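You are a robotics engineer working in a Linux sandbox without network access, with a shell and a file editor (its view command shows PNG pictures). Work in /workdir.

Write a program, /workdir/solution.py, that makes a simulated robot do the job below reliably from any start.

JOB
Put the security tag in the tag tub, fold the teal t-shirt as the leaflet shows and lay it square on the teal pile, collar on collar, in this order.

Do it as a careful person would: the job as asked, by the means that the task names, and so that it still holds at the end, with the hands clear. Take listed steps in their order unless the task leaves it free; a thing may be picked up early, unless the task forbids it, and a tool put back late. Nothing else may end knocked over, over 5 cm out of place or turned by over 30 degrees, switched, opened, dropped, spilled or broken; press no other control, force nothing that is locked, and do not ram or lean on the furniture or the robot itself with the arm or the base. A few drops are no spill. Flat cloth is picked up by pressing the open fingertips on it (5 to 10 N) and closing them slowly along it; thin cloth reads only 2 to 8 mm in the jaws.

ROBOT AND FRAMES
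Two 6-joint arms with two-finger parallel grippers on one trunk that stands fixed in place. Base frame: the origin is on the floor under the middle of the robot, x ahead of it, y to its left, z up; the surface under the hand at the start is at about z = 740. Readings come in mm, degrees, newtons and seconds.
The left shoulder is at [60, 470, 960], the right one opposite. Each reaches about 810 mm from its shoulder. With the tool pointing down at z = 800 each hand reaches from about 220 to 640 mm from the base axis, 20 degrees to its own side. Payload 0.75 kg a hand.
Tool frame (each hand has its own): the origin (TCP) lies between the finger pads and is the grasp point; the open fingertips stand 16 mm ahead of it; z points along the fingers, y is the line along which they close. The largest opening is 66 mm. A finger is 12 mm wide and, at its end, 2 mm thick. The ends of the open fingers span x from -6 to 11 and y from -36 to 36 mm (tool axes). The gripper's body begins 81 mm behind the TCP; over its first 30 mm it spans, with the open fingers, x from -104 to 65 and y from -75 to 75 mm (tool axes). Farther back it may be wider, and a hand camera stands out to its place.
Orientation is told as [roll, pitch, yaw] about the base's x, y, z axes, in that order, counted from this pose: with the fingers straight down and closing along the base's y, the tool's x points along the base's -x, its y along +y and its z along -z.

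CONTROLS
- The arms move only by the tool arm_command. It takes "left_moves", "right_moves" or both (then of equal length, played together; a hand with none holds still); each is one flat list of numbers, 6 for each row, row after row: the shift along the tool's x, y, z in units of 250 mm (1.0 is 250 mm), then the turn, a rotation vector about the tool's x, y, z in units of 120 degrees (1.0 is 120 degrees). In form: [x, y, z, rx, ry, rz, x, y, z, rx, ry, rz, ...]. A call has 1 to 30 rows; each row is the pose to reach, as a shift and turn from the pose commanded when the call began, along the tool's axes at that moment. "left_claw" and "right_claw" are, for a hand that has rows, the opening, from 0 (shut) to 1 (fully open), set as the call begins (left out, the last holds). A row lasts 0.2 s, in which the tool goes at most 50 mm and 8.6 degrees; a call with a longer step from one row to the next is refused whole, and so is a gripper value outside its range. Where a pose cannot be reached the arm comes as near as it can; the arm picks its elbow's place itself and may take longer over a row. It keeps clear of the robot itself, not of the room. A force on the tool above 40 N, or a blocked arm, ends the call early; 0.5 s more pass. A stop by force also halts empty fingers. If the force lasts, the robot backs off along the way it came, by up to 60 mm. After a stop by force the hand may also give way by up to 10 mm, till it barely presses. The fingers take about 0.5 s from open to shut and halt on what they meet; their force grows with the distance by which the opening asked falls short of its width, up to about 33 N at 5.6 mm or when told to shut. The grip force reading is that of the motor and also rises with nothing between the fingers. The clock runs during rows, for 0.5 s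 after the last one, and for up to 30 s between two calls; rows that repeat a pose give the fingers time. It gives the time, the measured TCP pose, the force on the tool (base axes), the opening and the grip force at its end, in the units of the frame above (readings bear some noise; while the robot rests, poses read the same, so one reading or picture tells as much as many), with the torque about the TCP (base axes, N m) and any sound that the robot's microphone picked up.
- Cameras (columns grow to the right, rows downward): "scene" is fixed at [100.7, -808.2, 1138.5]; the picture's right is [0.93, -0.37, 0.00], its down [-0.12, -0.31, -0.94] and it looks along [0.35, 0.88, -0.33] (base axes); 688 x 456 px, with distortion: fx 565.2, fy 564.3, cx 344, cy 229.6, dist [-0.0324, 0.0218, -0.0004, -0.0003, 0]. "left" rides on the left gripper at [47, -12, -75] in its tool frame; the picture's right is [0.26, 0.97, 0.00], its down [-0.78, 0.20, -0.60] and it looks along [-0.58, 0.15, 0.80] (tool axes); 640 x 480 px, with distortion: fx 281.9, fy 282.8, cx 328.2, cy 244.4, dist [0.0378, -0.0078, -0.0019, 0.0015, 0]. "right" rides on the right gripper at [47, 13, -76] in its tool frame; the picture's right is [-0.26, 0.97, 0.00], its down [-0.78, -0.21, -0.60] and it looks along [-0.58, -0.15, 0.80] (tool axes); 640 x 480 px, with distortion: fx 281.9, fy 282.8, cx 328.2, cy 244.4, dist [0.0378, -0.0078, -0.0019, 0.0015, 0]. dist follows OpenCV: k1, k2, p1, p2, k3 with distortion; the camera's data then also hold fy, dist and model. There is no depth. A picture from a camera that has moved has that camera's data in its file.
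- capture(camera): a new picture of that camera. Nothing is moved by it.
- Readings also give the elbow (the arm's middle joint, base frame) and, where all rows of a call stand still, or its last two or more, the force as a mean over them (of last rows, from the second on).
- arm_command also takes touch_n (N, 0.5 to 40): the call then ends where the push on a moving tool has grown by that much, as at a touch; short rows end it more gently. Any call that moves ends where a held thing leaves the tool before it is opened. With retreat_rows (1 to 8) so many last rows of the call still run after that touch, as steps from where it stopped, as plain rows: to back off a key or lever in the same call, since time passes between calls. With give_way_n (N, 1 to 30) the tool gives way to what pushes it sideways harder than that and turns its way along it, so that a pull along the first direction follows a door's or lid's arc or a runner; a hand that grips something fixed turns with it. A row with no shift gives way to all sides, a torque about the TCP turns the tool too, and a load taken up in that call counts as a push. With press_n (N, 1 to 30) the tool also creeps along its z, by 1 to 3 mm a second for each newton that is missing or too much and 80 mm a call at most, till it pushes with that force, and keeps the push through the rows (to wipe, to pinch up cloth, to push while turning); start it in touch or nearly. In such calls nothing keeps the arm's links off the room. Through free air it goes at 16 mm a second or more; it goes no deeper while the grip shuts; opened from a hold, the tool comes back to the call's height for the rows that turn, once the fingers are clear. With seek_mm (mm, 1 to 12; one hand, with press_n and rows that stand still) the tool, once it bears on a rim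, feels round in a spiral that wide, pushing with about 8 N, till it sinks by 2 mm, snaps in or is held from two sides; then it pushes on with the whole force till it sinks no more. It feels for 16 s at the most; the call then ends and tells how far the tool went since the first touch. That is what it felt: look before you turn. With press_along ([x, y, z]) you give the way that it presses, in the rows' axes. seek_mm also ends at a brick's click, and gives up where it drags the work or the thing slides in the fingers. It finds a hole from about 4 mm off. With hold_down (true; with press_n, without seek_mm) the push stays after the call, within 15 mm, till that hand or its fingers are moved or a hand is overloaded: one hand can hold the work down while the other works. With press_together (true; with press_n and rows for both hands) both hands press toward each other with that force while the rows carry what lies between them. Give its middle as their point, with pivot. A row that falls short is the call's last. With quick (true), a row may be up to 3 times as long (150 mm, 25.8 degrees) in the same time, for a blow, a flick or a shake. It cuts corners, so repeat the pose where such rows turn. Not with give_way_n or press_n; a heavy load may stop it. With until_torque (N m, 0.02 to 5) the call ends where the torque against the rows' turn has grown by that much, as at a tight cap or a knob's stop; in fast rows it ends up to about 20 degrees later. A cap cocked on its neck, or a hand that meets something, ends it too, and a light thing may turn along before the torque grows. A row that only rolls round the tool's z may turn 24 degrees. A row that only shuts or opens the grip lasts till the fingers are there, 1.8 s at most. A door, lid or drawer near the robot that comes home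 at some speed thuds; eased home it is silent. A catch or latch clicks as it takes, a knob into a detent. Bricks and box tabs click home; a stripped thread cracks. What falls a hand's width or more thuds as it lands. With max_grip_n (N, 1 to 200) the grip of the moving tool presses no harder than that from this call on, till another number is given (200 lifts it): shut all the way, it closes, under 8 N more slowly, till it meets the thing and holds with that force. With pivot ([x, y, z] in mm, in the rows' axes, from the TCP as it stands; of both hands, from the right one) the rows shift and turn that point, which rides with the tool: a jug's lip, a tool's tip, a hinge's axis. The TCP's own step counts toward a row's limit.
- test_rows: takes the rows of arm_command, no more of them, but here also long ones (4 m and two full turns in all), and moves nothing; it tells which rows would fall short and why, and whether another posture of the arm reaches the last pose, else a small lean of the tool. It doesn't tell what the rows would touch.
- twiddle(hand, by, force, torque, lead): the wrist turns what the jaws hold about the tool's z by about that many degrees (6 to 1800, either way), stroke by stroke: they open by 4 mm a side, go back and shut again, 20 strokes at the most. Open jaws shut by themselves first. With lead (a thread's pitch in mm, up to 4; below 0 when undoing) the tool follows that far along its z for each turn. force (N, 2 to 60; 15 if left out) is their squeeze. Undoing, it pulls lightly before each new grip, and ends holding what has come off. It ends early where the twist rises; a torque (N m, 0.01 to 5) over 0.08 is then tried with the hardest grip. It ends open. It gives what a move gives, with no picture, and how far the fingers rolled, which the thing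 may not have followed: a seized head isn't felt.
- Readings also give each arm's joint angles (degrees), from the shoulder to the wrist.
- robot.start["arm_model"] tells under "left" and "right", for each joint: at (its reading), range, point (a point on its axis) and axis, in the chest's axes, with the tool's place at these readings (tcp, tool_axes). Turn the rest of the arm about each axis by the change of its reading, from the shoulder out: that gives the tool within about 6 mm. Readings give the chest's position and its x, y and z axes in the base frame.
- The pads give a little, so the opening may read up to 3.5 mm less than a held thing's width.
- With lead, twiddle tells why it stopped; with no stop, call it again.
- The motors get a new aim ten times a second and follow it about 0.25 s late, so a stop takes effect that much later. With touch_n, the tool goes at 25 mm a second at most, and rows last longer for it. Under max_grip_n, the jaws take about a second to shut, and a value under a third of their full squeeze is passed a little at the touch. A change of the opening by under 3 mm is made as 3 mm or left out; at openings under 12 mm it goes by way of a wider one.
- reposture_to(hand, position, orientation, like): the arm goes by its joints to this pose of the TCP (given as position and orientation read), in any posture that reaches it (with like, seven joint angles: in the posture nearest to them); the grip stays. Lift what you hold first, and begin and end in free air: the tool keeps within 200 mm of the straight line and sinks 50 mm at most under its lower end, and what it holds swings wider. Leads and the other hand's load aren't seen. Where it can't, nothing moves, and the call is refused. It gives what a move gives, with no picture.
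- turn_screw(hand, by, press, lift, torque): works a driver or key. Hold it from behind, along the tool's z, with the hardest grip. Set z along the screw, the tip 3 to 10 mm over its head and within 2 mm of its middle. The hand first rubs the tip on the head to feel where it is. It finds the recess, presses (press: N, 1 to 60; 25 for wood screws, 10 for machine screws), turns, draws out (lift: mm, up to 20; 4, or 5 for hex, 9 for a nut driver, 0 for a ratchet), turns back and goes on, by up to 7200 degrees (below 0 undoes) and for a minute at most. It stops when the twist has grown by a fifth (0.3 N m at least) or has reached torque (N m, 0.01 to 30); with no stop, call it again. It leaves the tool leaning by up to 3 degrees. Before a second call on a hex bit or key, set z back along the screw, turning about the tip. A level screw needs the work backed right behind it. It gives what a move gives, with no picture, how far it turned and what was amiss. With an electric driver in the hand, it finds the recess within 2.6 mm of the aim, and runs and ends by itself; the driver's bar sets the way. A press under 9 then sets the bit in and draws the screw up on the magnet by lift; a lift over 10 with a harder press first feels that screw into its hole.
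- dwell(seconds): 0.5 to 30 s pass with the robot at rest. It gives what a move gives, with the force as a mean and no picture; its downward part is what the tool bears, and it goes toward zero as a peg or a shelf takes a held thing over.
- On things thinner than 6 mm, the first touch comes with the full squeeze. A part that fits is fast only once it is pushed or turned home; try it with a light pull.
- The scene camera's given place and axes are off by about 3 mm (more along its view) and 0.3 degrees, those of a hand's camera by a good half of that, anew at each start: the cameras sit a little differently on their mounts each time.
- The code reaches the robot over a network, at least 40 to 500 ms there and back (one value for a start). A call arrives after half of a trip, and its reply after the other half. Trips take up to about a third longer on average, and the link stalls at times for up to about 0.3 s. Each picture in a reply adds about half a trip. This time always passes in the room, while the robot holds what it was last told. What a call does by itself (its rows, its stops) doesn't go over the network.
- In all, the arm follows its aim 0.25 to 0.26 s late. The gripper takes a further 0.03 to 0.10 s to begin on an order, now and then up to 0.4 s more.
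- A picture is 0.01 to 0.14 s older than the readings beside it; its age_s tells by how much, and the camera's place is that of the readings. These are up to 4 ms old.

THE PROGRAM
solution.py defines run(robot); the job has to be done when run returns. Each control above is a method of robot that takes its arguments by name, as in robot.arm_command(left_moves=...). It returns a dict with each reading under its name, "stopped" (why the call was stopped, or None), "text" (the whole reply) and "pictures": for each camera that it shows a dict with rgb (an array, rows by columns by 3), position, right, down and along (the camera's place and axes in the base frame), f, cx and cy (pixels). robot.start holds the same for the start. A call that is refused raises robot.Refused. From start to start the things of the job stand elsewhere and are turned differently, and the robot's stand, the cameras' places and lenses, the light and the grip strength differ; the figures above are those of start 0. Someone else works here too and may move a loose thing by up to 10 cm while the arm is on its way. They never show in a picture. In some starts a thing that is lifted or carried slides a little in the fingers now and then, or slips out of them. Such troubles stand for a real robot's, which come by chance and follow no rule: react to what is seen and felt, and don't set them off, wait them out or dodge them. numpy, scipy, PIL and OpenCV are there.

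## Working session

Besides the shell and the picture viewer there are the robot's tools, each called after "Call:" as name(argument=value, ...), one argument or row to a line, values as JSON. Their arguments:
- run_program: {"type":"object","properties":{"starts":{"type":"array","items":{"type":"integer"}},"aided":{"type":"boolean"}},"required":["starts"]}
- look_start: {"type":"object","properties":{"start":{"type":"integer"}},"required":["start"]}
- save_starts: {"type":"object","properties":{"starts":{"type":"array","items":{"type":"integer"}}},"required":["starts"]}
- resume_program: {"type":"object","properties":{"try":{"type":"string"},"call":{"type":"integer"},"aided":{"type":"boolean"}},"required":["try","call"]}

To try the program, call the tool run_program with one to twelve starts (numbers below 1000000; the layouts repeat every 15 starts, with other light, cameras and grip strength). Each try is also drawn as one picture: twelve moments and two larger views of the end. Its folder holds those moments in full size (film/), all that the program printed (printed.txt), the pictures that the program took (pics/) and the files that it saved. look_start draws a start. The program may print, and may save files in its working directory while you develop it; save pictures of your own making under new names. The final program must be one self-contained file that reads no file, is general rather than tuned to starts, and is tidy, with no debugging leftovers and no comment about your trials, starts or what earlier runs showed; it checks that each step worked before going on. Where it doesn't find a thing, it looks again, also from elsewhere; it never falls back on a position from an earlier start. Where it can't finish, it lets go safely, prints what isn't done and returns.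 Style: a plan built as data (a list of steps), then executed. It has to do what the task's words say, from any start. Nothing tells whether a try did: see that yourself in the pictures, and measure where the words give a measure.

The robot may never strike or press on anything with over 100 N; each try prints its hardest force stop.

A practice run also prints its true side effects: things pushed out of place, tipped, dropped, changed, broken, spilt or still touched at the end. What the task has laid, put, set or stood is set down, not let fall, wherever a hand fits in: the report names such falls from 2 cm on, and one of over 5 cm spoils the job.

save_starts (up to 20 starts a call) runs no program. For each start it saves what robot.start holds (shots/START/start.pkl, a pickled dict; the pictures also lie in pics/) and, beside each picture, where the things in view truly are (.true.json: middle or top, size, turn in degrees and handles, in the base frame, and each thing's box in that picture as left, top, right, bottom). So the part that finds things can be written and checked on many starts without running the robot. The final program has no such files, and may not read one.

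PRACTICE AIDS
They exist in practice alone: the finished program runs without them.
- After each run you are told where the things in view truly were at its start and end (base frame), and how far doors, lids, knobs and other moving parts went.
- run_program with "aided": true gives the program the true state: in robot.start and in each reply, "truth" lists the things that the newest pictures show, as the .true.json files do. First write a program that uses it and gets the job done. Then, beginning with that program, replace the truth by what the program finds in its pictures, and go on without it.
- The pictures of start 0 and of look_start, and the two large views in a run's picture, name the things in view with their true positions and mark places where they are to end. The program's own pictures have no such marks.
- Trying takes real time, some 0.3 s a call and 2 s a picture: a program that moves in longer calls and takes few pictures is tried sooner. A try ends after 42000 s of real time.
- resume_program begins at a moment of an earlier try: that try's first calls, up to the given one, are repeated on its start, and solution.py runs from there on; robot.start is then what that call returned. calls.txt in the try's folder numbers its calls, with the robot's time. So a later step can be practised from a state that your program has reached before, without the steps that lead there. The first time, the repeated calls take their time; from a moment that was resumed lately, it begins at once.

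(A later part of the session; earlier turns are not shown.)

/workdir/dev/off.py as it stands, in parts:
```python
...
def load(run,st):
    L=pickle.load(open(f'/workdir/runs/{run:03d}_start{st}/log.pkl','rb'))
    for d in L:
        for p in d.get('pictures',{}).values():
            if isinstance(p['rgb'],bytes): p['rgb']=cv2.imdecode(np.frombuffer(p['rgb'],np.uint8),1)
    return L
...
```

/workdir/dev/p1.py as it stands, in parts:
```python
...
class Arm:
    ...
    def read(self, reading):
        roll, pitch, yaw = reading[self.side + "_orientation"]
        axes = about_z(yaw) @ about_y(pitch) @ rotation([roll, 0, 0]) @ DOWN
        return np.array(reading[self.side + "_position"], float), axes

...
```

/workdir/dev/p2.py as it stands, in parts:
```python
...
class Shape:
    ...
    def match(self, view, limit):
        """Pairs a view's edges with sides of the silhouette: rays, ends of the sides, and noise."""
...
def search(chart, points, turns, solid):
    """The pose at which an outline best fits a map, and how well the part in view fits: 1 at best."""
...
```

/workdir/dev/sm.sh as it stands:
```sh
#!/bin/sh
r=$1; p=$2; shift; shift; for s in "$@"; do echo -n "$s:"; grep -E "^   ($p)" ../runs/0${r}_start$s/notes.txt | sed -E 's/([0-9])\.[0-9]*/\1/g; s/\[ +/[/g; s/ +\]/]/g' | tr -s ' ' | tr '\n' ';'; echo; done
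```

View /workdir/dev/z.png

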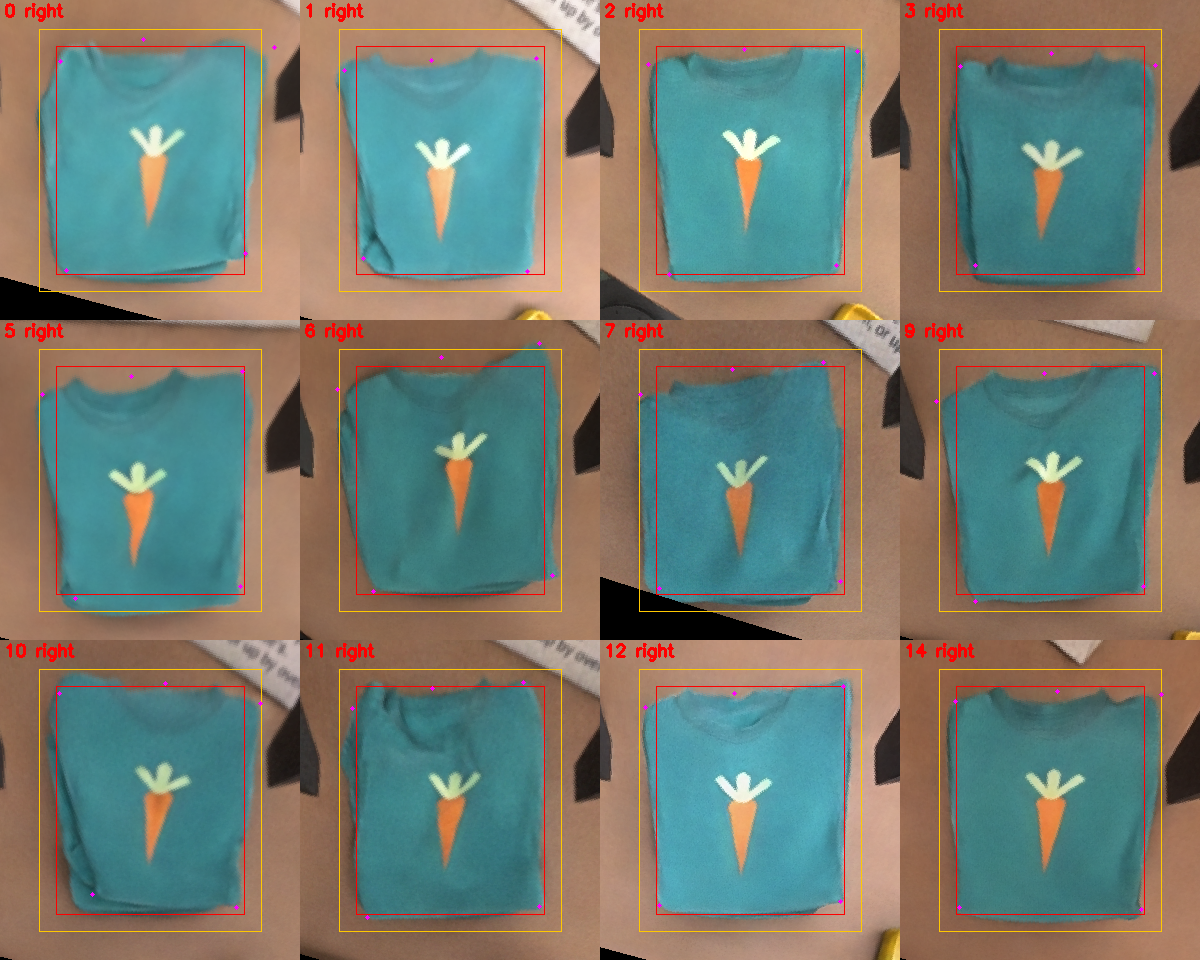

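```bash
cd /workdir/dev; S="0 1 2 3 5 6 7 9 10 11 12 14"; ./sm.sh 17 "lying|half|strip|hem|packet|overhang" $S; awk '/STEP lay the shirt/,0' ../runs/017_start7/notes.txt | cut -c1-260 | head -70
```

```text
0: lying [323 8 -99] 116 22 -24; lying [319 4 -100] 108 20 -29; lying [310 1 -98] 115 5 -36; half [305 -12 -96] 150 near [87 70] tip [0 243] corner [-330 163]; strip [333 105 -99] 426 [176 165]; hem 72 -125 aside -2 end -141; packet [314 -18 86] 224 [153 171] 624; packet [430 162 12] 233 [195 158] 144; packet [431 161 14] 232 [191 160] 112; packet [431 168 20] 231 [197 156] 288; packet [431 169 20] 233 [196 158] 416; overhang [8 17 3 21] 608;
1: lying [320 2 -98] 156 11 -26; lying [320 1 -97] 157 10 -26; lying [319 1 -97] 147 10 -27; lying [317 0 -97] 145 5 -28; half [312 -13 -95] 144 near [83 70] tip [0 244] corner [-333 158]; strip [342 109 -96] 426 [182 175]; hem 69 -122 aside 3 end -138; packet [333 -20 85] 223 [183 175] 656; packet [433 158 25] 220 [176 177] 400; packet [434 158 25] 220 [175 177] 560; overhang [-6 14 4 2] 368;
2: lying [330 3 -96] 133 14 -15; lying [330 4 -96] 128 14 -15; lying [327 3 -96] 128 9 -18; lying [326 3 -95] 126 3 -18; half [321 -8 -94] 142 near [97 80] tip [-1 241] corner [-327 162]; strip [344 111 -93] 424 [180 179]; hem 80 -112 aside -12 end -128; packet [324 -19 90] 224 [174 176] 896; packet [435 162 22] 223 [180 175] 752; packet [435 163 23] 223 [180 176] 768; overhang [0 5 3 18] 656;
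3: lying [315 6 -98] 108 7 -31; lying [318 4 -97] 114 7 -28; lying [320 5 -97] 113 8 -26; lying [318 -0 -97] 109 6 -28; half [307 -7 -97] 151 near [91 71] tip [-1 244] corner [-328 160]; strip [339 112 -97] 423 [175 162]; hem 72 -123 aside -6 end -139; packet [317 -18 86] 221 [157 177] 912; packet [431 167 24] 224 [177 175] 768; packet [432 166 23] 224 [175 172] 800; overhang [-5 2 2 11] 864;
5: lying [322 4 -95] 100 0 -22; half [314 -3 -95] 129 near [94 77] tip [0 243] corner [-329 156]; strip [342 117 -96] 426 [185 173]; hem 73 -122 aside -3 end -138; packet [327 -3 91] 230 [175 173] 848; packet [434 162 23] 232 [179 169] 736; packet [433 163 24] 231 [178 166] 752; overhang [3 13 8 11] 864;
6: lying [326 3 -98] 124 17 -20; lying [325 3 -98] 120 17 -21; lying [316 4 -97] 118 2 -30; half [311 -16 -94] 131 near [86 64] tip [1 243] corner [-330 163]; strip [340 106 -95] 423 [171 160]; hem 73 -123 aside -0 end -139; packet [332 -10 83] 233 [173 162] 208; packet [424 162 22] 234 [196 164] 96; packet [424 162 22] 235 [196 163] 128; overhang [17 20 1 10] 752;
7: lying [347 -2 -94] 135 19 3; lying [345 -2 -93] 128 15 1; lying [341 -0 -92] 125 3 -1; half [342 -1 -91] 140 near [101 77] tip [0 243] corner [-329 157]; strip [339 105 -96] 425 [181 171]; hem 69 -126 aside -5 end -142; packet [326 -11 86] 223 [166 189] 816; packet [430 163 17] 222 [194 175] 416; packet [431 163 17] 222 [196 177] 512; packet [424 162 19] 221 [192 179] 416; packet [416 160 19] 221 [191 179] 544; overhang [8 19 7 -2] 768;
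9: lying [328 -0 -97] 112 18 -18; lying [329 -0 -97] 92 19 -17; lying [316 2 -97] 84 5 -30; half [313 -16 -96] 141 near [99 79] tip [-3 243] corner [-330 159]; strip [336 107 -97] 423 [183 184]; hem 64 -125 aside -5 end -141; packet [321 -4 89] 225 [166 180] 976; packet [429 162 21] 225 [184 182] 832; packet [430 162 20] 225 [184 182] 896; overhang [0 16 6 13] 832;
10: lying [323 7 -93] 155 -6 -20; half [325 -6 -91] 151 near [84 76] tip [-0 243] corner [-330 162]; strip [348 118 -93] 426 [181 172]; hem 65 -128 aside 4 end -144; packet [348 -8 90] 224 [180 180] 704; packet [432 160 28] 225 [176 179] 720; packet [432 160 29] 225 [174 180] 672; overhang [12 6 1 15] 752;
11: lying [330 5 -96] 122 11 -14; lying [330 5 -96] 120 11 -14; lying [329 5 -95] 117 8 -15; lying [327 4 -94] 117 0 -17; half [326 -14 -91] 139 near [84 67] tip [3 244] corner [-329 163]; strip [353 106 -91] 423 [173 166]; packet [354 94 -89] 416 [171 164] 0; strip [353 95 -89] 417 [174 166]; hem 89 -101 aside -1 end -113; packet [355 -50 93] 225 [190 173] 896; packet [432 154 21] 221 [182 177] 672; packet [434 155 21] 222 [181 176] 720; overhang [1 16 5 -3] 880;
12: lying [329 0 -98] 161 22 -18; lying [324 -0 -98] 154 16 -22; lying [317 0 -96] 146 1 -28; half [312 -15 -94] 152 near [85 69] tip [-1 244] corner [-333 163]; strip [344 107 -96] 424 [179 171]; hem 88 -104 aside -0 end -120; packet [329 -41 84] 222 [184 178] 720; packet [438 161 25] 223 [183 178] 704; packet [439 161 25] 224 [182 178] 416; overhang [2 13 3 5] 752;
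14: lying [323 -16 -89] 123 -27 -16; half [327 -8 -94] 141 near [107 76] tip [-3 243] corner [-328 159]; strip [344 114 -93] 420 [189 178]; hem 81 -106 aside -10 end -122; packet [328 -20 90] 218 [184 184] 1152; packet [433 164 26] 219 [191 182] 880; packet [434 164 26] 219 [188 183] 768; overhang [1 4 2 16] 896;
STEP lay the shirt on the pile 0
122 t=229.1 w=2055 l n=13 at=[324.1 200.6 904.5 -72.5  18.9 -11.1] miss=[ 2.   1.2 -2.8] F=[-1.  -1.2  4.2] g=65.8 gf=0.2 
122 t=229.1 w=2055 r n=13 at=[370.7  69.6 905.4 -72.    8.5  23.4] miss=[-4.   1.6 -3.9] F=[-4.6 -8.5  0.4] g=65.8 gf=0.1 
123 t=230.7 w=2059 l n=4 at=[324.9 201.3 774.6 -72.6  18.8 -11.1] miss=[ 1.   0.5 -3. ] F=[ 0.6 -1.9  4.6] g=52.0 gf=0.1 
123 t=230.7 w=2059 r n=4 at=[367.5  68.9 775.2 -71.8   8.2  23.5] miss=[-0.9  2.3 -3.6] F=[1.6 2.3 3.4] g=51.7 gf=0.1 
124 t=232.3 w=2084 l n=4 at=[326.  202.3 749.7 -72.7  19.2 -11. ] miss=[ 0.2 -0.5 -2.2] F=[-8.7  5.7 14.9] g=52.5 gf=1.3 
124 t=232.3 w=2084 r n=4 at=[368.8  72.  746.7 -72.6   8.3  24.3] miss=[-2.  -0.6 -6.2] F=[-10.9 -20.   11.5] g=52.3 gf=1.5 
125 t=233.3 w=2101 l n=1 at=[326.3 202.4 749.7 -72.7  19.7 -11. ] miss=[ 0.3 -0.8 -2. ] F=[-12.4   9.6  23.2] g=52.3 gf=1.0 
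125 t=233.3 w=2101 r n=1 at=[369.2  72.6 746.6 -72.5   8.2  24.4] miss=[-2.5 -1.1 -6.1] F=[-13.8 -24.4  20.2] g=52.8 gf=2.9 
#### before
126 t=234.3 w=2132 l n=1 at=[328.3 201.5 748.3 -72.5  19.6 -11.1] miss=[-1.8 -0.  -0.6] F=[ 4.9 -2.9 -1.6] g=38.2 gf=0.0 stopped in row 1 (left hand): the force on the tool passed its limit at 42 N (the readings
126 t=234.3 w=2132 r n=1 at=[370.3  76.6 746.4 -72.8   8.5  25.1] miss=[-3.5 -5.  -5.9] F=[3.4 5.4 0.8] g=6.5 gf=32.0 stopped in row 1 (left hand): the force on the tool passed its limit at 42 N (the readings
TROUBLE lay the shirt on the pile a move ended early: stopped in row 1 (left hand): the force on the tool passed its limit at 42 N (the readings are from after the stop); the commanded pose is now the measured one
127 t=235.4 w=2164 r n=1 at=[370.2  76.5 746.4 -72.8   8.5  25.1] miss=[ 0.1  0.1 -0. ] F=[ 2.6  5.1 -0.2] g=6.5 gf=32.3 
128 t=237.0 w=2207 r n=1 at=[372.   77.  746.8 -72.6   8.8  25.3] miss=[-1.5 -0.3 -0.4] F=[ 2.6  3.6 -1.5] g=34.3 gf=0.1 
129 t=239.6 w=2247 l n=9 at=[325.3 199.9 932.  -72.8  19.7 -11.3] miss=[ 3.1  1.6 -2. ] F=[-0.2 -0.1 -5.4] g=38.5 gf=0.1 
129 t=239.6 w=2247 r n=9 at=[370.3  73.2 925.2 -73.    8.   24.1] miss=[-0.2  3.2  4.8] F=[ 0.2 -1.1 -6. ] g=34.3 gf=0.1 
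TROUBLE lay the shirt on the pile the shirt is not on the pile
130 t=240.6 w=2248 l n=1 at=[321.6 195.9 935.6 -73.1  19.8 -11.8] miss=[ 3.7  3.9 -3.5] F=[ 3.9 -3.5 -1. ] g=38.5 gf=0.0 
130 t=240.6 w=2248 r n=1 at=[369.7  70.2 928.7 -73.    7.6  23.2] miss=[0.4 2.7 1.2] F=[-4.4 -7.7 -5. ] g=34.3 gf=0.0 
STEP lay the shirt on the pile 1
131 t=244.0 w=2250 l n=13 at=[ 295.9  126.2 1090.7   -0.7    0.1    0. ] miss=[ 4.2  3.8 -0.7] F=[-6.4  9.9 -7.2] g=65.5 gf=0.0 
131 t=244.0 w=2250 r n=13 at=[ 330.9 -132.2 1094.5   19.9   -0.1   -0.2] miss=[-1.   2.1 -4.5] F=[ 1.8  3.2 -2.5] g=66.0 gf=0.1 
132 capture {'camera': 'left'}
133 capture {'camera': 'right'}
134 capture {'camera': 'scene'}
    SHIRT [[467.0, 212.0, 749.0], [495.0, 153.0, 751.0], [470.0, 85.0, 750.0], [430.0, 146.0, 767.0]] neck [524.0, 206.0, 742.0] top 781.0 open 0.28
   find teal 24 [ 504. -104.   48.] 0.91
   pile [511.  -95.6  39.5] 171 [[515, -103, 38], [515, -96, 41], [512, -95, 42]]
#### ov met
   packet [424.2 162.9  19.2] 221.78063765694947 [192.7 179. ] 416.0
135 t=248.8 w=2260 l n=12 at=[315.3 193.2 904.5 -71.7  19.2 -10.7] miss=[ 5.9  4.  -2. ] F=[ 1.5 -2.4  2.1] g=65.5 gf=0.1 
135 t=248.8 w=2260 r n=12 at=[364.8  66.8 904.9 -70.7   7.3  24.2] miss=[ 0.   5.1 -2.4] F=[ -8.3 -14.7  -0.6] g=66.0 gf=0.1 
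136 t=250.3 w=2261 l n=4 at=[316.  193.6 775.7 -71.7  19.2 -10.6] miss=[ 5.1  3.7 -3.3] F=[ 0.3 -2.2  4.7] g=57.7 gf=0.0 
136 t=250.3 w=2261 r n=4 at=[363.7  67.7 776.4 -71.1   7.2  24.2] miss=[ 1.2  4.2 -3.9] F=[1.2 2.7 3.4] g=58.0 gf=0.1 
137 t=251.9 w=2278 l n=4 at=[322.  197.6 750.5 -70.7  19.8 -10.4] miss=[-0.6 -0.5 -2.1] F=[-6.1  3.2 14.2] g=57.7 gf=0.4 
137 t=251.9 w=2278 r n=4 at=[365.5  71.4 747.4 -70.3   7.   24.5] miss=[-0.7  0.5 -6. ] F=[-12.  -18.5  11.3] g=58.5 gf=2.1 
138 t=252.9 w=2298 l n=1 at=[322.1 197.6 750.4 -70.9  20.  -10.5] miss=[-0.6 -0.6 -2. ] F=[-10.1   7.4  20.8] g=57.7 gf=1.2 
138 t=252.9 w=2298 r n=1 at=[365.8  71.6 747.2 -70.4   6.9  24.6] miss=[-1.1  0.3 -5.8] F=[-11.3 -21.   19.3] g=58.8 gf=2.1 
#### before
139 t=253.9 w=2324 l n=1 at=[323.2 196.7 749.3 -70.7  20.  -10.8] miss=[-1.8  0.1 -0.9] F=[ 3.  -2.1  2.7] g=8.3 gf=15.6 stopped in row 1 (right hand): the force on the tool passed its limit at 49 N (the reading
139 t=253.9 w=2324 r n=1 at=[367.6  75.5 747.2 -70.5   7.4  25.7] miss=[-2.7 -3.3 -5.8] F=[4.  3.9 0.6] g=7.0 gf=22.1 stopped in row 1 (right hand): the force on the tool passed its limit at 49 N (the reading
TROUBLE lay the shirt on the pile a move ended early: stopped in row 1 (right hand): the force on the tool passed its limit at 49 N (the readings are from after the stop); the commanded pose is now the measured one
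140 t=254.9 w=2353 l n=1 at=[323.3 196.6 749.4 -70.7  20.  -10.8] miss=[-0.1  0.1 -0.1] F=[ 3.1 -2.6  1.1] g=8.3 gf=15.9 
140 t=254.9 w=2353 r n=1 at=[367.7  75.4 747.2 -70.5   7.4  25.7] miss=[-0.1  0.1 -0. ] F=[3.4 2.9 0.3] g=7.0 gf=22.8 
141 t=256.5 w=2391 l n=1 at=[321.6 195.4 748.9 -70.8  19.8 -10.9] miss=[1.5 1.3 0.4] F=[ 0.4 -0.8 -1. ] g=34.3 gf=0.1 
141 t=256.5 w=2391 r n=1 at=[369.7  75.4 747.6 -70.6   7.7  25.9] miss=[-2.   0.1 -0.4] F=[ 2.1  3.1 -1.7] g=33.8 gf=0.0 
142 t=259.1 w=2437 l n=9 at=[321.3 195.1 931.4 -71.   20.1 -10.9] miss=[ 2.   1.6 -1.4] F=[-0.4  0.8 -5.5] g=34.3 gf=0.0 
142 t=259.1 w=2437 r n=9 at=[368.4  73.6 922.9 -70.6   6.7  24.4] miss=[-1.   1.5  7. ] F=[-0.2 -0.6 -6.2] g=33.8 gf=0.0 
TROUBLE lay the shirt on the pile the shirt is not on the pile
143 t=260.1 w=2438 l n=1 at=[319.  192.1 934.  -71.6  20.1 -11.4] miss=[ 2.3  2.8 -2.6] F=[ 3.2 -2.1 -2.8] g=34.3 gf=0.0 
143 t=260.1 w=2438 r n=1 at=[368.3  73.3 934.  -70.8   6.3  23.9] miss=[-0.2  0.2 -4. ] F=[-10.6 -16.4  -3.3] g=33.8 gf=0.1 
STEP lay the shirt on the pile 2
144 t=263.3 w=2440 l n=12 at=[ 294.9  126.1 1090.2   -0.8    0.1    0.2] miss=[ 5.2  3.9 -0.1] F=[-5.3  9.7 -6.7] g=66.0 gf=0.1 
144 t=263.3 w=2440 r n=12 at=[ 331.3 -126.6 1093.9   19.7   -0.8   -0.4] miss=[-1.5 -3.7 -3.9] F=[-1.3 -1.1 -5.9] g=65.8 gf=0.1 
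145 capture {'camera': 'left'}
146 capture {'camera': 'right'}
147 capture {'camera': 'scene'}
    SHIRT [[461.0, 211.0, 749.0], [489.0, 151.0, 751.0], [464.0, 84.0, 750.0], [424.0, 145.0, 767.0]] neck [518.0, 206.0, 742.0] top 781.0 open 0.28
   find teal 24 [ 504. -108.   42.] 0.9
   pile [511.  -96.1  39.5] 175 [[515, -103, 38], [515, -96, 41], [512, -95, 42]]
#### ov met
   packet [416.7 160.9  19.3] 221.28320972874508 [191.2 179. ] 544.0
148 t=267.9 w=2450 l n=12 at=[311.6 191.6 905.  -71.5  19.3 -10.4] miss=[ 5.4  3.9 -1.7] F=[ 0.7 -3.1  1.9] g=66.0 gf=0.0 
148 t=267.9 w=2450 r n=12 at=[360.8  70.3 904.9 -70.7   6.7  24.1] miss=[-0.7  1.1 -1.6] F=[ -7.2 -12.8  -0.6] g=65.8 gf=0.0 
149 t=269.5 w=2451 l n=4 at=[313.7 192.7 775.6 -71.1  19.3 -10.2] miss=[ 3.2  2.9 -2.3] F=[ 0.5 -1.9  3.6] g=66.0 gf=0.0 
149 t=269.5 w=2451 r n=4 at=[358.8  68.8 775.9 -71.1   6.8  24.3] miss=[ 1.4  2.7 -2.6] F=[1.2 2.3 3.5] g=65.8 gf=0.0 
150 t=271.0 w=2466 l n=3 at=[317.  194.5 751.6 -71.   19.8 -10.4] miss=[ 0.1  0.8 -2.3] F=[-4.9  4.  15.4] g=66.0 gf=0.0 
150 t=271.0 w=2466 r n=3 at=[359.2  69.8 748.1 -70.1   6.8  24.2] miss=[ 1.   1.8 -6. ] F=[-11.9 -22.   15.9] g=66.0 gf=0.3 
151 t=271.9 w=2492 l n=1 at=[317.1 194.5 751.5 -71.2  19.9 -10.6] miss=[ 0.   0.7 -2.2] F=[-8.7  6.  19.3] g=66.0 gf=0.0 
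```

```bash
cd /workdir/dev; cat > s15.py <<'E'
import sys,re,numpy as np
np.set_printoptions(precision=0,suppress=True)
run=int(sys.argv[1]); want=sys.argv[2]
for st in sys.argv[3:]:
    L=open(f'../runs/{run:03d}_start{st}/notes.txt').read().split('\n'); step=''
    for i,l in enumerate(L):
        if l.startswith('STEP'): step=l
        if l=='#### before' and want in step:
            out=[]
            for h in 'lr':
                rows=[x for x in L[max(0,i-8):i+5] if re.match(r' *\d+ t=\S+ w=\S+ '+h,x)]
                s=''
                for x in rows[-4:]:
                    at=np.array(re.search(r'at=\[(.*?)\]',x)[1].split(),float); F=np.array(re.search(r'F=\[(.*?)\]',x)[1].split(),float); g=float(re.search(r' g=(\S+)',x)[1])
                    s+=f' z{at[2]-740:5.1f} F{F[2]:3.0f}/{np.linalg.norm(F):3.0f} g{g:4.1f}|'
                out.append(h+s)
            print(st.rjust(2),'  '.join(out))
E
S="0 1 2 3 5 6 7 9 10 11 12 14"; for w in spread "far side" "hem and" "lay the"; do echo $w; python3 s15.py 17 "$w" $S; done
```

```text
spread
 0 l z 23.8 F  4/  4 g35.9| z  3.7 F 22/ 24 g36.1| z  4.0 F 18/ 20 g 7.5| z 21.1 F -6/  6 g 3.1|  r z 27.2 F  2/  3 g35.9| z  5.2 F 10/ 19 g36.0| z  5.4 F 10/ 19 g 2.9| z 14.6 F -6/ 17 g 2.9|
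 1 l z 23.8 F  3/  4 g36.0| z  3.4 F 17/ 17 g36.4| z  3.3 F 18/ 19 g 3.6| z 22.8 F -5/  6 g 3.2|  r z 22.7 F  3/  5 g36.0| z  5.5 F 10/ 21 g36.0| z  5.5 F  9/ 21 g 3.2| z 17.3 F -6/ 25 g 3.2|
 2 l z 27.5 F  3/  4 g35.8| z  3.0 F 18/ 21 g36.2| z  2.7 F 16/ 18 g 3.0| z 20.5 F -6/  6 g 3.0|  r z 24.3 F  4/  4 g35.8| z  5.4 F  9/ 20 g35.8| z  5.7 F 10/ 18 g 1.9| z 16.9 F -6/ 23 g 1.9|
 3 l z 23.9 F  4/  5 g35.7| z  1.3 F 15/ 17 g36.0| z  1.4 F 15/ 15 g 2.7| z 20.5 F -6/  6 g 2.7|  r z 24.0 F  4/  4 g36.0| z  5.8 F 10/ 19 g36.0| z  6.0 F  8/ 11 g 3.1| z 15.0 F -6/ 24 g 3.1|
 5 l z 18.5 F  3/  3 g35.8| z  1.7 F 12/ 13 g36.1| z  1.8 F 11/ 11 g 3.2| z 20.2 F -6/  6 g 3.2|  r z 18.3 F  4/  4 g35.8| z  3.9 F  8/ 19 g35.8| z  4.0 F  8/ 17 g 3.2| z 16.3 F -6/ 17 g 2.9|
 6 l z 23.1 F  4/  5 g35.8| z  1.8 F 19/ 20 g36.0| z  1.7 F 17/ 19 g 2.9| z 21.6 F -5/  6 g 2.9|  r z 23.8 F  4/  4 g35.8| z  4.3 F 10/ 21 g36.0| z  4.4 F  8/ 16 g 3.1| z 17.3 F -6/ 23 g 2.9|
 7 l z 21.3 F  3/  3 g35.9| z  1.7 F 18/ 20 g36.1| z  1.5 F 15/ 16 g 2.9| z 22.1 F -6/  6 g 2.9|  r z 25.6 F  4/  6 g35.6| z  2.9 F  7/ 14 g35.9| z  3.2 F  6/  9 g 2.1| z 11.9 F -6/ 13 g 1.8|
 9 l z 24.2 F  4/  4 g35.7| z  3.4 F 16/ 16 g36.0| z  3.2 F 14/ 14 g 2.1| z 20.3 F -6/  6 g 2.1|  r z 24.4 F  3/  4 g36.0| z  5.3 F 10/ 19 g36.0| z  5.4 F 10/ 19 g 3.1| z 16.2 F -5/ 22 g 3.1|
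10 l z 21.3 F  3/  4 g35.9| z  2.8 F 16/ 17 g36.1| z  2.6 F 16/ 16 g 3.2| z 21.9 F -6/  6 g 3.2|  r z 18.1 F  2/  3 g36.0| z  3.1 F  7/ 12 g36.0| z  3.6 F  5/  6 g 2.8| z 15.2 F -6/ 14 g 2.8|
11 l z 17.5 F  4/  4 g36.0| z  1.6 F 15/ 16 g36.0| z  1.6 F 10/ 11 g 3.6| z 21.1 F -5/  5 g 3.6|  r z 22.5 F  4/  4 g36.0| z  6.5 F  9/ 15 g36.0| z  6.6 F  9/ 21 g 3.2| z 15.3 F -6/ 17 g 3.2|
12 l z 23.2 F  4/  4 g36.0| z  3.4 F 18/ 20 g36.0| z  3.1 F 13/ 16 g 3.1| z 22.6 F -5/  5 g 3.1|  r z 22.5 F  4/  4 g36.0| z  7.3 F 11/ 21 g36.0| z  7.4 F  9/ 18 g 3.1| z 17.0 F -5/ 23 g 3.1|
14 l z 23.3 F  3/  4 g36.0| z  1.8 F 20/ 22 g36.3| z  1.7 F 18/ 19 g 3.3| z 21.5 F -6/  7 g 3.0|  r z 25.8 F  3/  3 g35.7| z  3.5 F  6/  7 g36.0| z  3.3 F  6/ 11 g 2.1| z 14.9 F -6/ 24 g 2.1|
far side
 0 l z 26.5 F  3/  6 g39.9| z  4.9 F 18/ 21 g40.5| z  4.9 F 14/ 15 g 4.1| z 14.1 F -6/ 10 g 3.9|  r z 20.7 F  3/ 20 g39.5| z  5.1 F  8/ 18 g39.6| z  5.1 F  5/  9 g 3.6| z 14.1 F -5/ 22 g 3.5|
 1 l z 29.7 F  3/  4 g40.0| z  3.7 F 18/ 21 g40.7| z  3.7 F 18/ 21 g 3.2| z 11.3 F -5/  5 g 3.2|  r z 21.2 F  4/ 11 g40.0| z  5.4 F  9/ 22 g40.0| z  5.7 F  7/ 17 g 4.0| z 13.3 F -7/ 25 g 4.0|
 2 l z 29.2 F  3/  4 g39.7| z  3.1 F 14/ 18 g40.2| z  3.5 F 14/ 16 g 4.6| z 13.5 F -6/  9 g 4.5|  r z 18.2 F  4/ 19 g39.8| z  5.9 F  7/ 19 g39.8| z  5.8 F  6/ 16 g 3.5| z 13.2 F -6/ 20 g 3.5|
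 3 l z 26.8 F  3/  9 g40.1| z  2.2 F 12/ 16 g40.5| z  2.1 F  9/ 14 g 2.4| z 13.7 F -6/  6 g 2.4|  r z 18.5 F  4/ 20 g40.1| z  5.9 F  7/ 15 g40.1| z  5.7 F  6/  8 g 3.1| z 15.0 F -6/ 19 g 3.1|
 5 l z 27.2 F  3/ 10 g39.6| z  2.0 F 15/ 19 g40.0| z  2.2 F 12/ 14 g 2.8| z 11.8 F -5/  5 g 2.7|  r z 20.4 F  4/ 15 g40.0| z  4.2 F  6/ 18 g40.0| z  4.4 F  6/ 20 g 3.5| z 10.4 F -5/ 17 g 3.4|
 6 l z 30.3 F  3/  3 g40.0| z  2.2 F 19/ 22 g40.6| z  2.2 F 15/ 18 g 2.5| z 12.4 F -6/ 10 g 2.5|  r z 18.0 F  4/ 21 g39.5| z  4.0 F  7/ 18 g39.6| z  4.1 F  5/  5 g 3.4| z 14.8 F -6/ 22 g 3.4|
 7 l z 25.0 F  3/  8 g39.8| z  1.9 F 13/ 17 g40.0| z  1.6 F 11/ 14 g 3.4| z 12.5 F -6/  6 g 3.4|  r z 22.6 F  4/ 21 g39.5| z  4.3 F  8/ 21 g39.5| z  4.8 F  6/ 15 g 3.1| z 13.1 F -7/ 24 g 3.1|
 9 l z 27.9 F  3/  5 g39.9| z  3.5 F 16/ 20 g40.2| z  3.7 F 13/ 14 g 2.8| z 15.1 F -6/ 14 g 2.8|  r z 24.8 F  3/  8 g39.9| z  4.9 F  8/ 20 g39.9| z  5.1 F  7/ 13 g 3.5| z  7.8 F -6/ 11 g 3.5|
10 l z 25.7 F  2/  8 g40.0| z  2.9 F 15/ 19 g40.6| z  2.9 F 13/ 15 g 2.8| z 14.1 F -6/  8 g 2.6|  r z 22.1 F  3/ 16 g40.0| z  4.2 F  6/ 18 g40.0| z  4.4 F  5/  8 g 4.0| z 13.3 F -6/ 20 g 4.0|
11 l z 22.7 F  3/  4 g40.0| z  1.7 F 16/ 16 g40.4| z  1.8 F 13/ 15 g 2.8| z 12.4 F -6/ 10 g 2.8|  r z 20.9 F  4/ 21 g40.0| z  7.5 F  7/ 12 g40.0| z  7.6 F  3/ 10 g 3.6| z 16.1 F -7/ 25 g 3.6|
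12 l z 27.3 F  3/  3 g40.1| z  3.3 F 16/ 19 g40.8| z  3.3 F 14/ 15 g 2.4| z 13.8 F -6/  7 g 2.4|  r z 24.8 F  3/ 15 g40.1| z  6.7 F  9/ 20 g40.1| z  7.0 F  5/  7 g 3.4| z 15.0 F -6/ 22 g 3.4|
14 l z 22.0 F  3/  7 g39.9| z  2.2 F 12/ 17 g40.5| z  2.3 F 11/ 13 g 3.0| z 13.2 F -6/  6 g 3.0|  r z 21.6 F  4/ 12 g39.9| z  3.9 F  7/ 17 g39.9| z  3.8 F  6/ 18 g 3.3| z 14.0 F -6/ 24 g 3.3|
hem and
 0 l z 20.4 F  2/ 14 g45.6| z  6.1 F 12/ 20 g46.1| z  5.5 F 10/ 11 g 2.8| z 14.8 F -6/ 13 g 2.5|  r z 30.7 F  2/  5 g46.0| z  4.7 F 12/ 16 g45.6| z  4.3 F  9/ 12 g 2.2| z 16.5 F -7/ 12 g 2.2|
 1 l z 17.5 F  3/ 17 g46.1| z  8.1 F 14/ 14 g46.4| z  7.8 F 12/ 19 g 3.6| z 17.4 F -6/ 13 g 2.5|  r z 27.7 F  3/ 15 g45.7| z  4.7 F 11/ 18 g45.4| z  4.5 F  8/ 15 g 2.5| z 17.1 F -5/ 10 g 2.5|
 2 l z 17.3 F  3/ 20 g46.1| z  6.7 F 10/ 22 g46.2| z  7.2 F  7/ 18 g 5.0| z 16.0 F -5/  6 g 5.0|  r z 30.7 F  2/  6 g45.8| z  4.4 F 10/ 17 g45.4| z  3.9 F  9/ 13 g 3.5| z 13.3 F -6/ 10 g 3.4|
 3 l z 21.9 F  2/  8 g45.9| z  3.5 F  9/ 15 g46.2| z  3.3 F  9/ 11 g 3.1| z 15.8 F -4/ 25 g 3.1|  r z 33.0 F  3/  7 g45.6| z  5.0 F 11/ 16 g45.6| z  4.8 F  8/  9 g 6.8| z 15.3 F -6/  8 g 3.1|
 5 l z 21.6 F  3/ 21 g46.1| z  3.7 F  6/  7 g46.1| z  3.0 F  7/ 17 g 4.1| z 15.6 F -5/  7 g 3.9|  r z 30.8 F  3/  7 g46.1| z  3.1 F  9/ 16 g45.6| z  3.1 F  8/ 10 g 7.4| z 15.4 F -6/ 16 g 6.4|
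 6 l z 15.9 F  2/ 20 g46.1| z  6.6 F  4/ 14 g46.3| z  6.6 F  4/  9 g 2.0| z 17.6 F -6/ 15 g 2.0|  r z 30.9 F  3/  6 g46.1| z  3.9 F  7/  8 g45.8| z  3.9 F  8/  9 g 2.7| z 16.8 F -5/ 16 g 2.7|
 7 l z 22.6 F  2/  2 g46.0| z  2.8 F 12/ 13 g46.5| z  2.9 F  9/ 13 g 3.9| z 15.6 F -5/ 22 g 3.9|  r z 29.5 F  2/  7 g46.0| z  2.8 F 10/ 16 g45.8| z  2.3 F  7/ 10 g 2.1| z 15.3 F -5/ 12 g 2.1|
 9 l z 22.4 F  2/ 18 g45.8| z  8.6 F 13/ 20 g46.2| z  8.5 F 11/ 11 g 4.2| z 14.0 F -6/  7 g 3.5|  r z 29.8 F  3/  5 g45.8| z  4.4 F 11/ 16 g45.5| z  4.0 F  8/ 10 g 2.4| z 15.2 F -5/ 16 g 2.1|
10 l z 21.3 F  2/ 22 g46.0| z  6.5 F 10/ 11 g46.4| z  5.9 F  8/ 12 g 3.1| z 17.0 F -6/ 12 g 2.8|  r z 28.5 F  2/ 10 g46.0| z  2.1 F  7/ 16 g45.7| z  1.9 F  7/ 10 g 4.0| z 16.9 F -5/ 18 g 3.8|
11 l z 14.2 F  2/ 14 g46.0| z  4.3 F  4/  4 g46.0| z  1.6 F  2/  8 g 0.0| z 18.4 F -5/ 13 g 0.0|  r z 32.4 F  3/  5 g46.0| z  5.2 F 12/ 17 g45.6| z  4.9 F 10/ 15 g 4.8| z 14.0 F -6/ 11 g 3.6|
11 l z  1.7 F  8/ 16 g50.0| z  1.8 F 10/ 11 g50.0| z -1.3 F  7/ 17 g 4.0| z 10.9 F -6/  7 g 4.0|  r z  4.7 F 11/ 20 g49.2| z  4.7 F 12/ 19 g49.2| z  4.9 F 10/ 10 g 4.0| z 13.6 F -6/ 20 g 4.0|
12 l z 24.5 F  4/  5 g45.9| z  5.6 F 12/ 12 g46.6| z  5.2 F 10/ 18 g 3.1| z 13.2 F -6/  8 g 2.7|  r z 29.7 F  4/ 14 g45.9| z  5.5 F 10/ 12 g45.6| z  5.1 F 10/ 11 g 3.1| z 17.8 F -5/ 14 g 3.1|
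14 l z 18.4 F  3/ 19 g45.9| z  5.3 F 10/ 20 g46.2| z  5.4 F 11/ 20 g 3.0| z 14.4 F -5/  5 g 3.0|  r z 30.8 F  2/  9 g45.9| z  2.7 F 10/ 18 g45.6| z  2.4 F  8/ 18 g 3.6| z 14.2 F -5/ 18 g 3.6|
lay the
 0 l z 11.2 F 18/ 20 g51.8| z 11.2 F 18/ 21 g51.9| z  8.2 F  6/  8 g 7.3| z 29.9 F -6/  8 g 7.2|  r z  8.1 F 14/ 26 g52.0| z  8.1 F 16/ 26 g52.1| z  9.4 F  9/ 11 g 4.2| z 19.7 F -5/ 13 g 4.0|
 1 l z 11.8 F 22/ 25 g51.8| z 11.8 F 21/ 23 g51.8| z  9.0 F  8/  8 g 7.6| z 31.0 F -7/  9 g 7.2|  r z  8.5 F 11/ 20 g51.8| z  8.4 F 15/ 25 g52.2| z  7.9 F  7/ 10 g 8.6| z 21.2 F -6/ 19 g 7.9|
 2 l z 10.9 F 26/ 31 g51.8| z 10.9 F 24/ 27 g51.8| z  8.5 F 10/ 11 g 7.4| z 30.7 F -7/  9 g 7.0|  r z  8.6 F 12/ 25 g52.3| z  8.7 F 16/ 28 g52.5| z  8.2 F  7/ 13 g 7.0| z 21.5 F -6/ 17 g 6.7|
 3 l z 10.1 F 17/ 19 g51.7| z 10.1 F 22/ 25 g51.7| z  7.1 F  9/ 10 g 8.5| z 27.9 F -6/  8 g 7.5|  r z  8.6 F  9/ 18 g52.4| z  9.1 F 12/ 16 g52.4| z  8.8 F  7/  8 g 7.5| z 20.1 F -6/ 18 g 7.1|
 5 l z 10.4 F 14/ 15 g52.2| z 10.3 F 16/ 17 g52.1| z  8.3 F  8/  9 g 8.3| z 28.3 F -7/ 10 g 8.0|  r z  6.3 F  6/ 14 g52.4| z  6.3 F 15/ 23 g52.4| z  5.9 F  8/  8 g 8.3| z 20.1 F -6/ 16 g 7.8|
 6 l z 10.2 F 18/ 21 g51.9| z 10.1 F 24/ 27 g51.9| z  5.9 F  4/  4 g 4.6| z 26.3 F -6/  7 g 4.6|  r z  6.7 F 12/ 23 g52.2| z  6.6 F 19/ 29 g52.4| z  5.2 F  8/ 13 g 6.4| z 18.2 F -6/ 16 g 6.2|
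 7 l z 34.6 F  5/  5 g52.0| z  9.7 F 15/ 18 g52.5| z  9.7 F 23/ 28 g52.3| z  8.3 F -2/  6 g38.2|  r z  6.7 F 12/ 26 g52.3| z  6.6 F 20/ 35 g52.8| z  6.4 F  1/  6 g 6.5| z  6.4 F -0/  6 g 6.5|
 7 l z 10.5 F 14/ 16 g57.7| z 10.4 F 21/ 24 g57.7| z  9.3 F  3/  5 g 8.3| z  9.4 F  1/  4 g 8.3|  r z 36.4 F  3/  5 g58.0| z  7.4 F 11/ 25 g58.5| z  7.2 F 19/ 31 g58.8| z  7.2 F  1/  6 g 7.0|
 7 l z 11.6 F 15/ 17 g66.0| z 11.5 F 19/ 22 g66.0| z  7.6 F  7/  8 g 7.8| z 29.9 F -6/  7 g 7.5|  r z  8.1 F 16/ 30 g66.0| z  7.9 F 21/ 32 g66.0| z  5.2 F  9/ 10 g 6.5| z 19.6 F -7/ 15 g 6.5|
 9 l z 11.6 F 19/ 21 g52.1| z 11.6 F 17/ 19 g52.1| z  9.4 F  7/  9 g 8.4| z 31.7 F -7/  9 g 7.7|  r z  8.1 F 12/ 23 g52.5| z  8.1 F 16/ 25 g52.5| z  8.7 F 10/ 16 g 6.6| z 20.7 F -6/ 17 g 6.3|
10 l z 10.6 F 26/ 32 g51.7| z 10.5 F 28/ 35 g51.7| z  5.4 F  7/ 10 g 2.6| z 26.7 F -6/  7 g 2.6|  r z  5.5 F 10/ 19 g52.0| z  5.4 F 13/ 22 g52.3| z  4.2 F  7/  9 g 8.2| z 20.3 F -6/ 16 g 7.8|
11 l z  8.0 F  4/  5 g51.6| z  7.8 F 17/ 18 g52.0| z  6.5 F  8/ 11 g 7.2| z 27.2 F -6/  7 g 7.2|  r z  9.8 F 13/ 19 g52.0| z  9.6 F 16/ 25 g52.0| z  7.8 F  6/ 12 g 8.0| z 23.0 F -7/ 18 g 7.2|
12 l z 35.1 F  4/  4 g52.0| z 12.7 F 18/ 20 g51.3| z  9.7 F  9/ 12 g 7.5| z 30.3 F -7/ 10 g 7.1|  r z 34.6 F  3/  3 g52.0| z 10.1 F 14/ 26 g52.7| z  9.3 F  5/  8 g 7.5| z 24.6 F -6/ 18 g 7.5|
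14 l z  9.7 F 20/ 22 g51.9| z  9.6 F 23/ 25 g51.9| z  7.1 F 12/ 12 g 6.6| z 29.2 F -7/ 10 g 6.3|  r z  6.2 F  9/ 21 g51.9| z  6.1 F 16/ 27 g52.2| z  5.2 F  7/ 13 g 8.1| z 20.9 F -7/ 19 g 7.2|
```

```bash
cd /workdir/dev; grep -n -i -E "seam|VARS|variant" e[5-9].py e1[0-3].py old/* 2>/dev/null | cut -c1-230 | head -50; python3 - <<'E'
import pickle
L=pickle.load(open('/workdir/runs/017_start2/log.pkl','rb'))
for d in L[::-1]:
    if any('own_corners' in t for t in d.get('truth',[])) and any('folded' in t['name'] for t in d['truth']):
        for t in d['truth']:
            if 't-shirt' in t['name']: print(t)
        break
E
```

```text
e5.py:1:VARS = {0:('press',28),1:('press',22),2:('press',36),3:('slow',28),5:('slow',22),6:('plain',28),7:('plain',22),8:('plain',36),10:('press',28),12:('steps',28),13:('steps',22),14:('slow',36)}
e5.py:14:        k = layout(robot); method, op = VARS[k]; note('VAR', k, method, op)
e6.py:7:VARS={0:((18,9,22),(24,7),25,10,66,'II'),
e6.py:27:def seam_grip(arm, corner, toward, centre, s, d, a, z, near_yaw):
e6.py:110:        k = layout(robot); sleeve, side, slack, high, hem_opening, route = VARS[k]; note('VAR', k, VARS[k])
e6.py:121:            return {'right': seam_grip(R, at(1, -262), at(68, -151), at(-40, -200), *sleeve, 744, 140),
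e6.py:122:                    'left': seam_grip(L, at(26, 26), at(-101, -163), at(-100, 0), *side, 0, 748, -30)}
e6.py:152:            return {'right': seam_grip(R, p[-3], p[-2], p[-4], *sleeve[:2], 0, 744, 57),
e6.py:153:                    'left': seam_grip(L, p[-7], p[-6], c, *side, 0, 744, 0)}
e7.py:3:VARS={0:('d',12,66,'A',1,'D'),1:('a',12,66,'B',2,'A'),2:('c',12,66,'C',3,'C'),3:('b',12,66,'D',1,'B'),4:('e',12,66,'F',2,'H'),5:('a',6,20,'G',3,'F'),
e7.py:12:        k = layout(robot); drag, press, op, sg, rel, eg = VARS[k]; note('VAR', k, VARS[k])
e8.py:2:VARS={0:(8,(12,44),45,160,(40,0),(66,0)),1:(0,(12,44),45,160,(56,0),(50,15)),2:(16,(12,44),45,175,(40,0),(50,0)),3:(8,(18,36),45,160,(48,12),(66,15)),
e8.py:8:        k = layout(robot); tension, (sd, so), laydrag, hemw, (ho, ht), (po, pt) = VARS[k]; note('VAR', k, VARS[k])
e9.py:2:VARS={0:(0,(-100,36,4),-175,(90,40),160,(40,0),(66,0)),1:(8,(-100,36,4),-175,(90,40),160,(56,0),(50,15)),2:(-10,(-100,40,4),-175,(90,40),175,(40,0),(50,0)),
e9.py:11:        k = layout(robot); tension, (ci, co, side), cturn, (sv, so), hemw, (ho, ht), (po, pt) = VARS[k]; note('VAR', k, VARS[k])
e10.py:2:VARS={0:(128,-5,3,0,146,(56,.92),(66,-90,36)),1:(128,-5,8,0,146,(56,.92),(66,-90,28)),2:(128,-5,3,25,146,(48,.92),(56,-90,36)),3:(128,5,8,25,146,(66,.92),(66,-80,36)),
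e10.py:8:        k = layout(robot); sv, tension, dz, rl, hemw, (ho, hrise), (po, pend, pz) = VARS[k]; note('VAR', k, VARS[k]); so, co, ci, side = 36, 36, -100, 4
e11.py:2:VARS={0:(('tip',70),(76,40,260),('side',56,20)),1:(('seam',118),(76,40,260),('side',56,20)),2:(('seam',70),(70,48,260),('side',66,20)),3:(('tip',30),(76,40,300),('side',44,20)),
e11.py:3:      4:(('seam',118),(70,48,300),('end',56,20)),5:(('tip',70),(76,48,230),('end',56,20)),6:(('seam',70),(76,34,260),('side',56,0)),7:(('tip',30),(70,40,260),('side',66,0)),
e11.py:4:      8:(('seam',118),(76,40,230),('end',66,20)),9:(('tip',70),(70,40,300),('side',44,35)),12:(('seam',70),(76,48,260),('side',56,35)),13:(('seam',118),(76,34,260),('end',44,20))}
e11.py:95:        k = layout(robot); sleeve, shoulders, carry = VARS[k]; note('VAR', k, VARS[k])
e13.py:1:VARS={0:(('tip',70),(76,44,300),(22,50,15)),1:(('tip',50),(76,44,300),(22,50,15)),2:(('tip',50),(70,44,300),(22,40,15)),3:(('tip',30),(76,44,300),(22,60,15)),
e13.py:7:        k = layout(robot); sleeve, shoulders, grip = VARS[k]; note('VAR', k, VARS[k])
old/e13.py:1:VARS={0:(('tip',70),(76,44,300),(22,50,15)),1:(('tip',50),(76,44,300),(22,50,15)),2:(('tip',50),(70,44,300),(22,40,15)),3:(('tip',30),(76,44,300),(22,60,15)),
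old/e13.py:7:        k = layout(robot); sleeve, shoulders, grip = VARS[k]; note('VAR', k, VARS[k])
old/solution_e13.py:931:VARS={0:(('tip',70),(76,44,300),(22,50,15)),1:(('tip',50),(76,44,300),(22,50,15)),2:(('tip',50),(70,44,300),(22,40,15)),3:(('tip',30),(76,44,300),(22,60,15)),
old/solution_e13.py:937:        k = layout(robot); sleeve, shoulders, grip = VARS[k]; note('VAR', k, VARS[k])
{'name': 'teal t-shirt', 'centre': [512.0, -426.0, 815.0], 'corners': [[626.0, -533.0, 824.0], [619.0, -325.0, 810.0], [408.0, -339.0, 820.0], [412.0, -506.0, 821.0]], 'top_z': 837.0, 'own_corners': [[570.0, -406.0, 819.0], [577.0, -457.0, 812.0], [596.0, -425.0, 806.0], [558.0, -443.0, 824.0]], 'lies_open': 0.31, 'neck': [631.0, -420.0, 804.0]}
{'name': 'folded teal t-shirt', 'centre': [521.0, -423.0, 792.0], 'size': [189.0, 229.0, 21.0], 'yaw': -91.0, 'tilt': 0, 'foot_top_z': [782.0, 802.0]}
{'name': 'folded teal t-shirt', 'centre': [527.0, -420.0, 771.0], 'size': [189.0, 229.0, 21.0], 'yaw': -90.0, 'tilt': 0, 'foot_top_z': [758.0, 783.0]}
{'name': 'folded teal t-shirt', 'centre': [522.0, -422.0, 750.0], 'size': [189.0, 229.0, 21.0], 'yaw': -91.0, 'tilt': 0, 'foot_top_z': [738.0, 762.0]}
```

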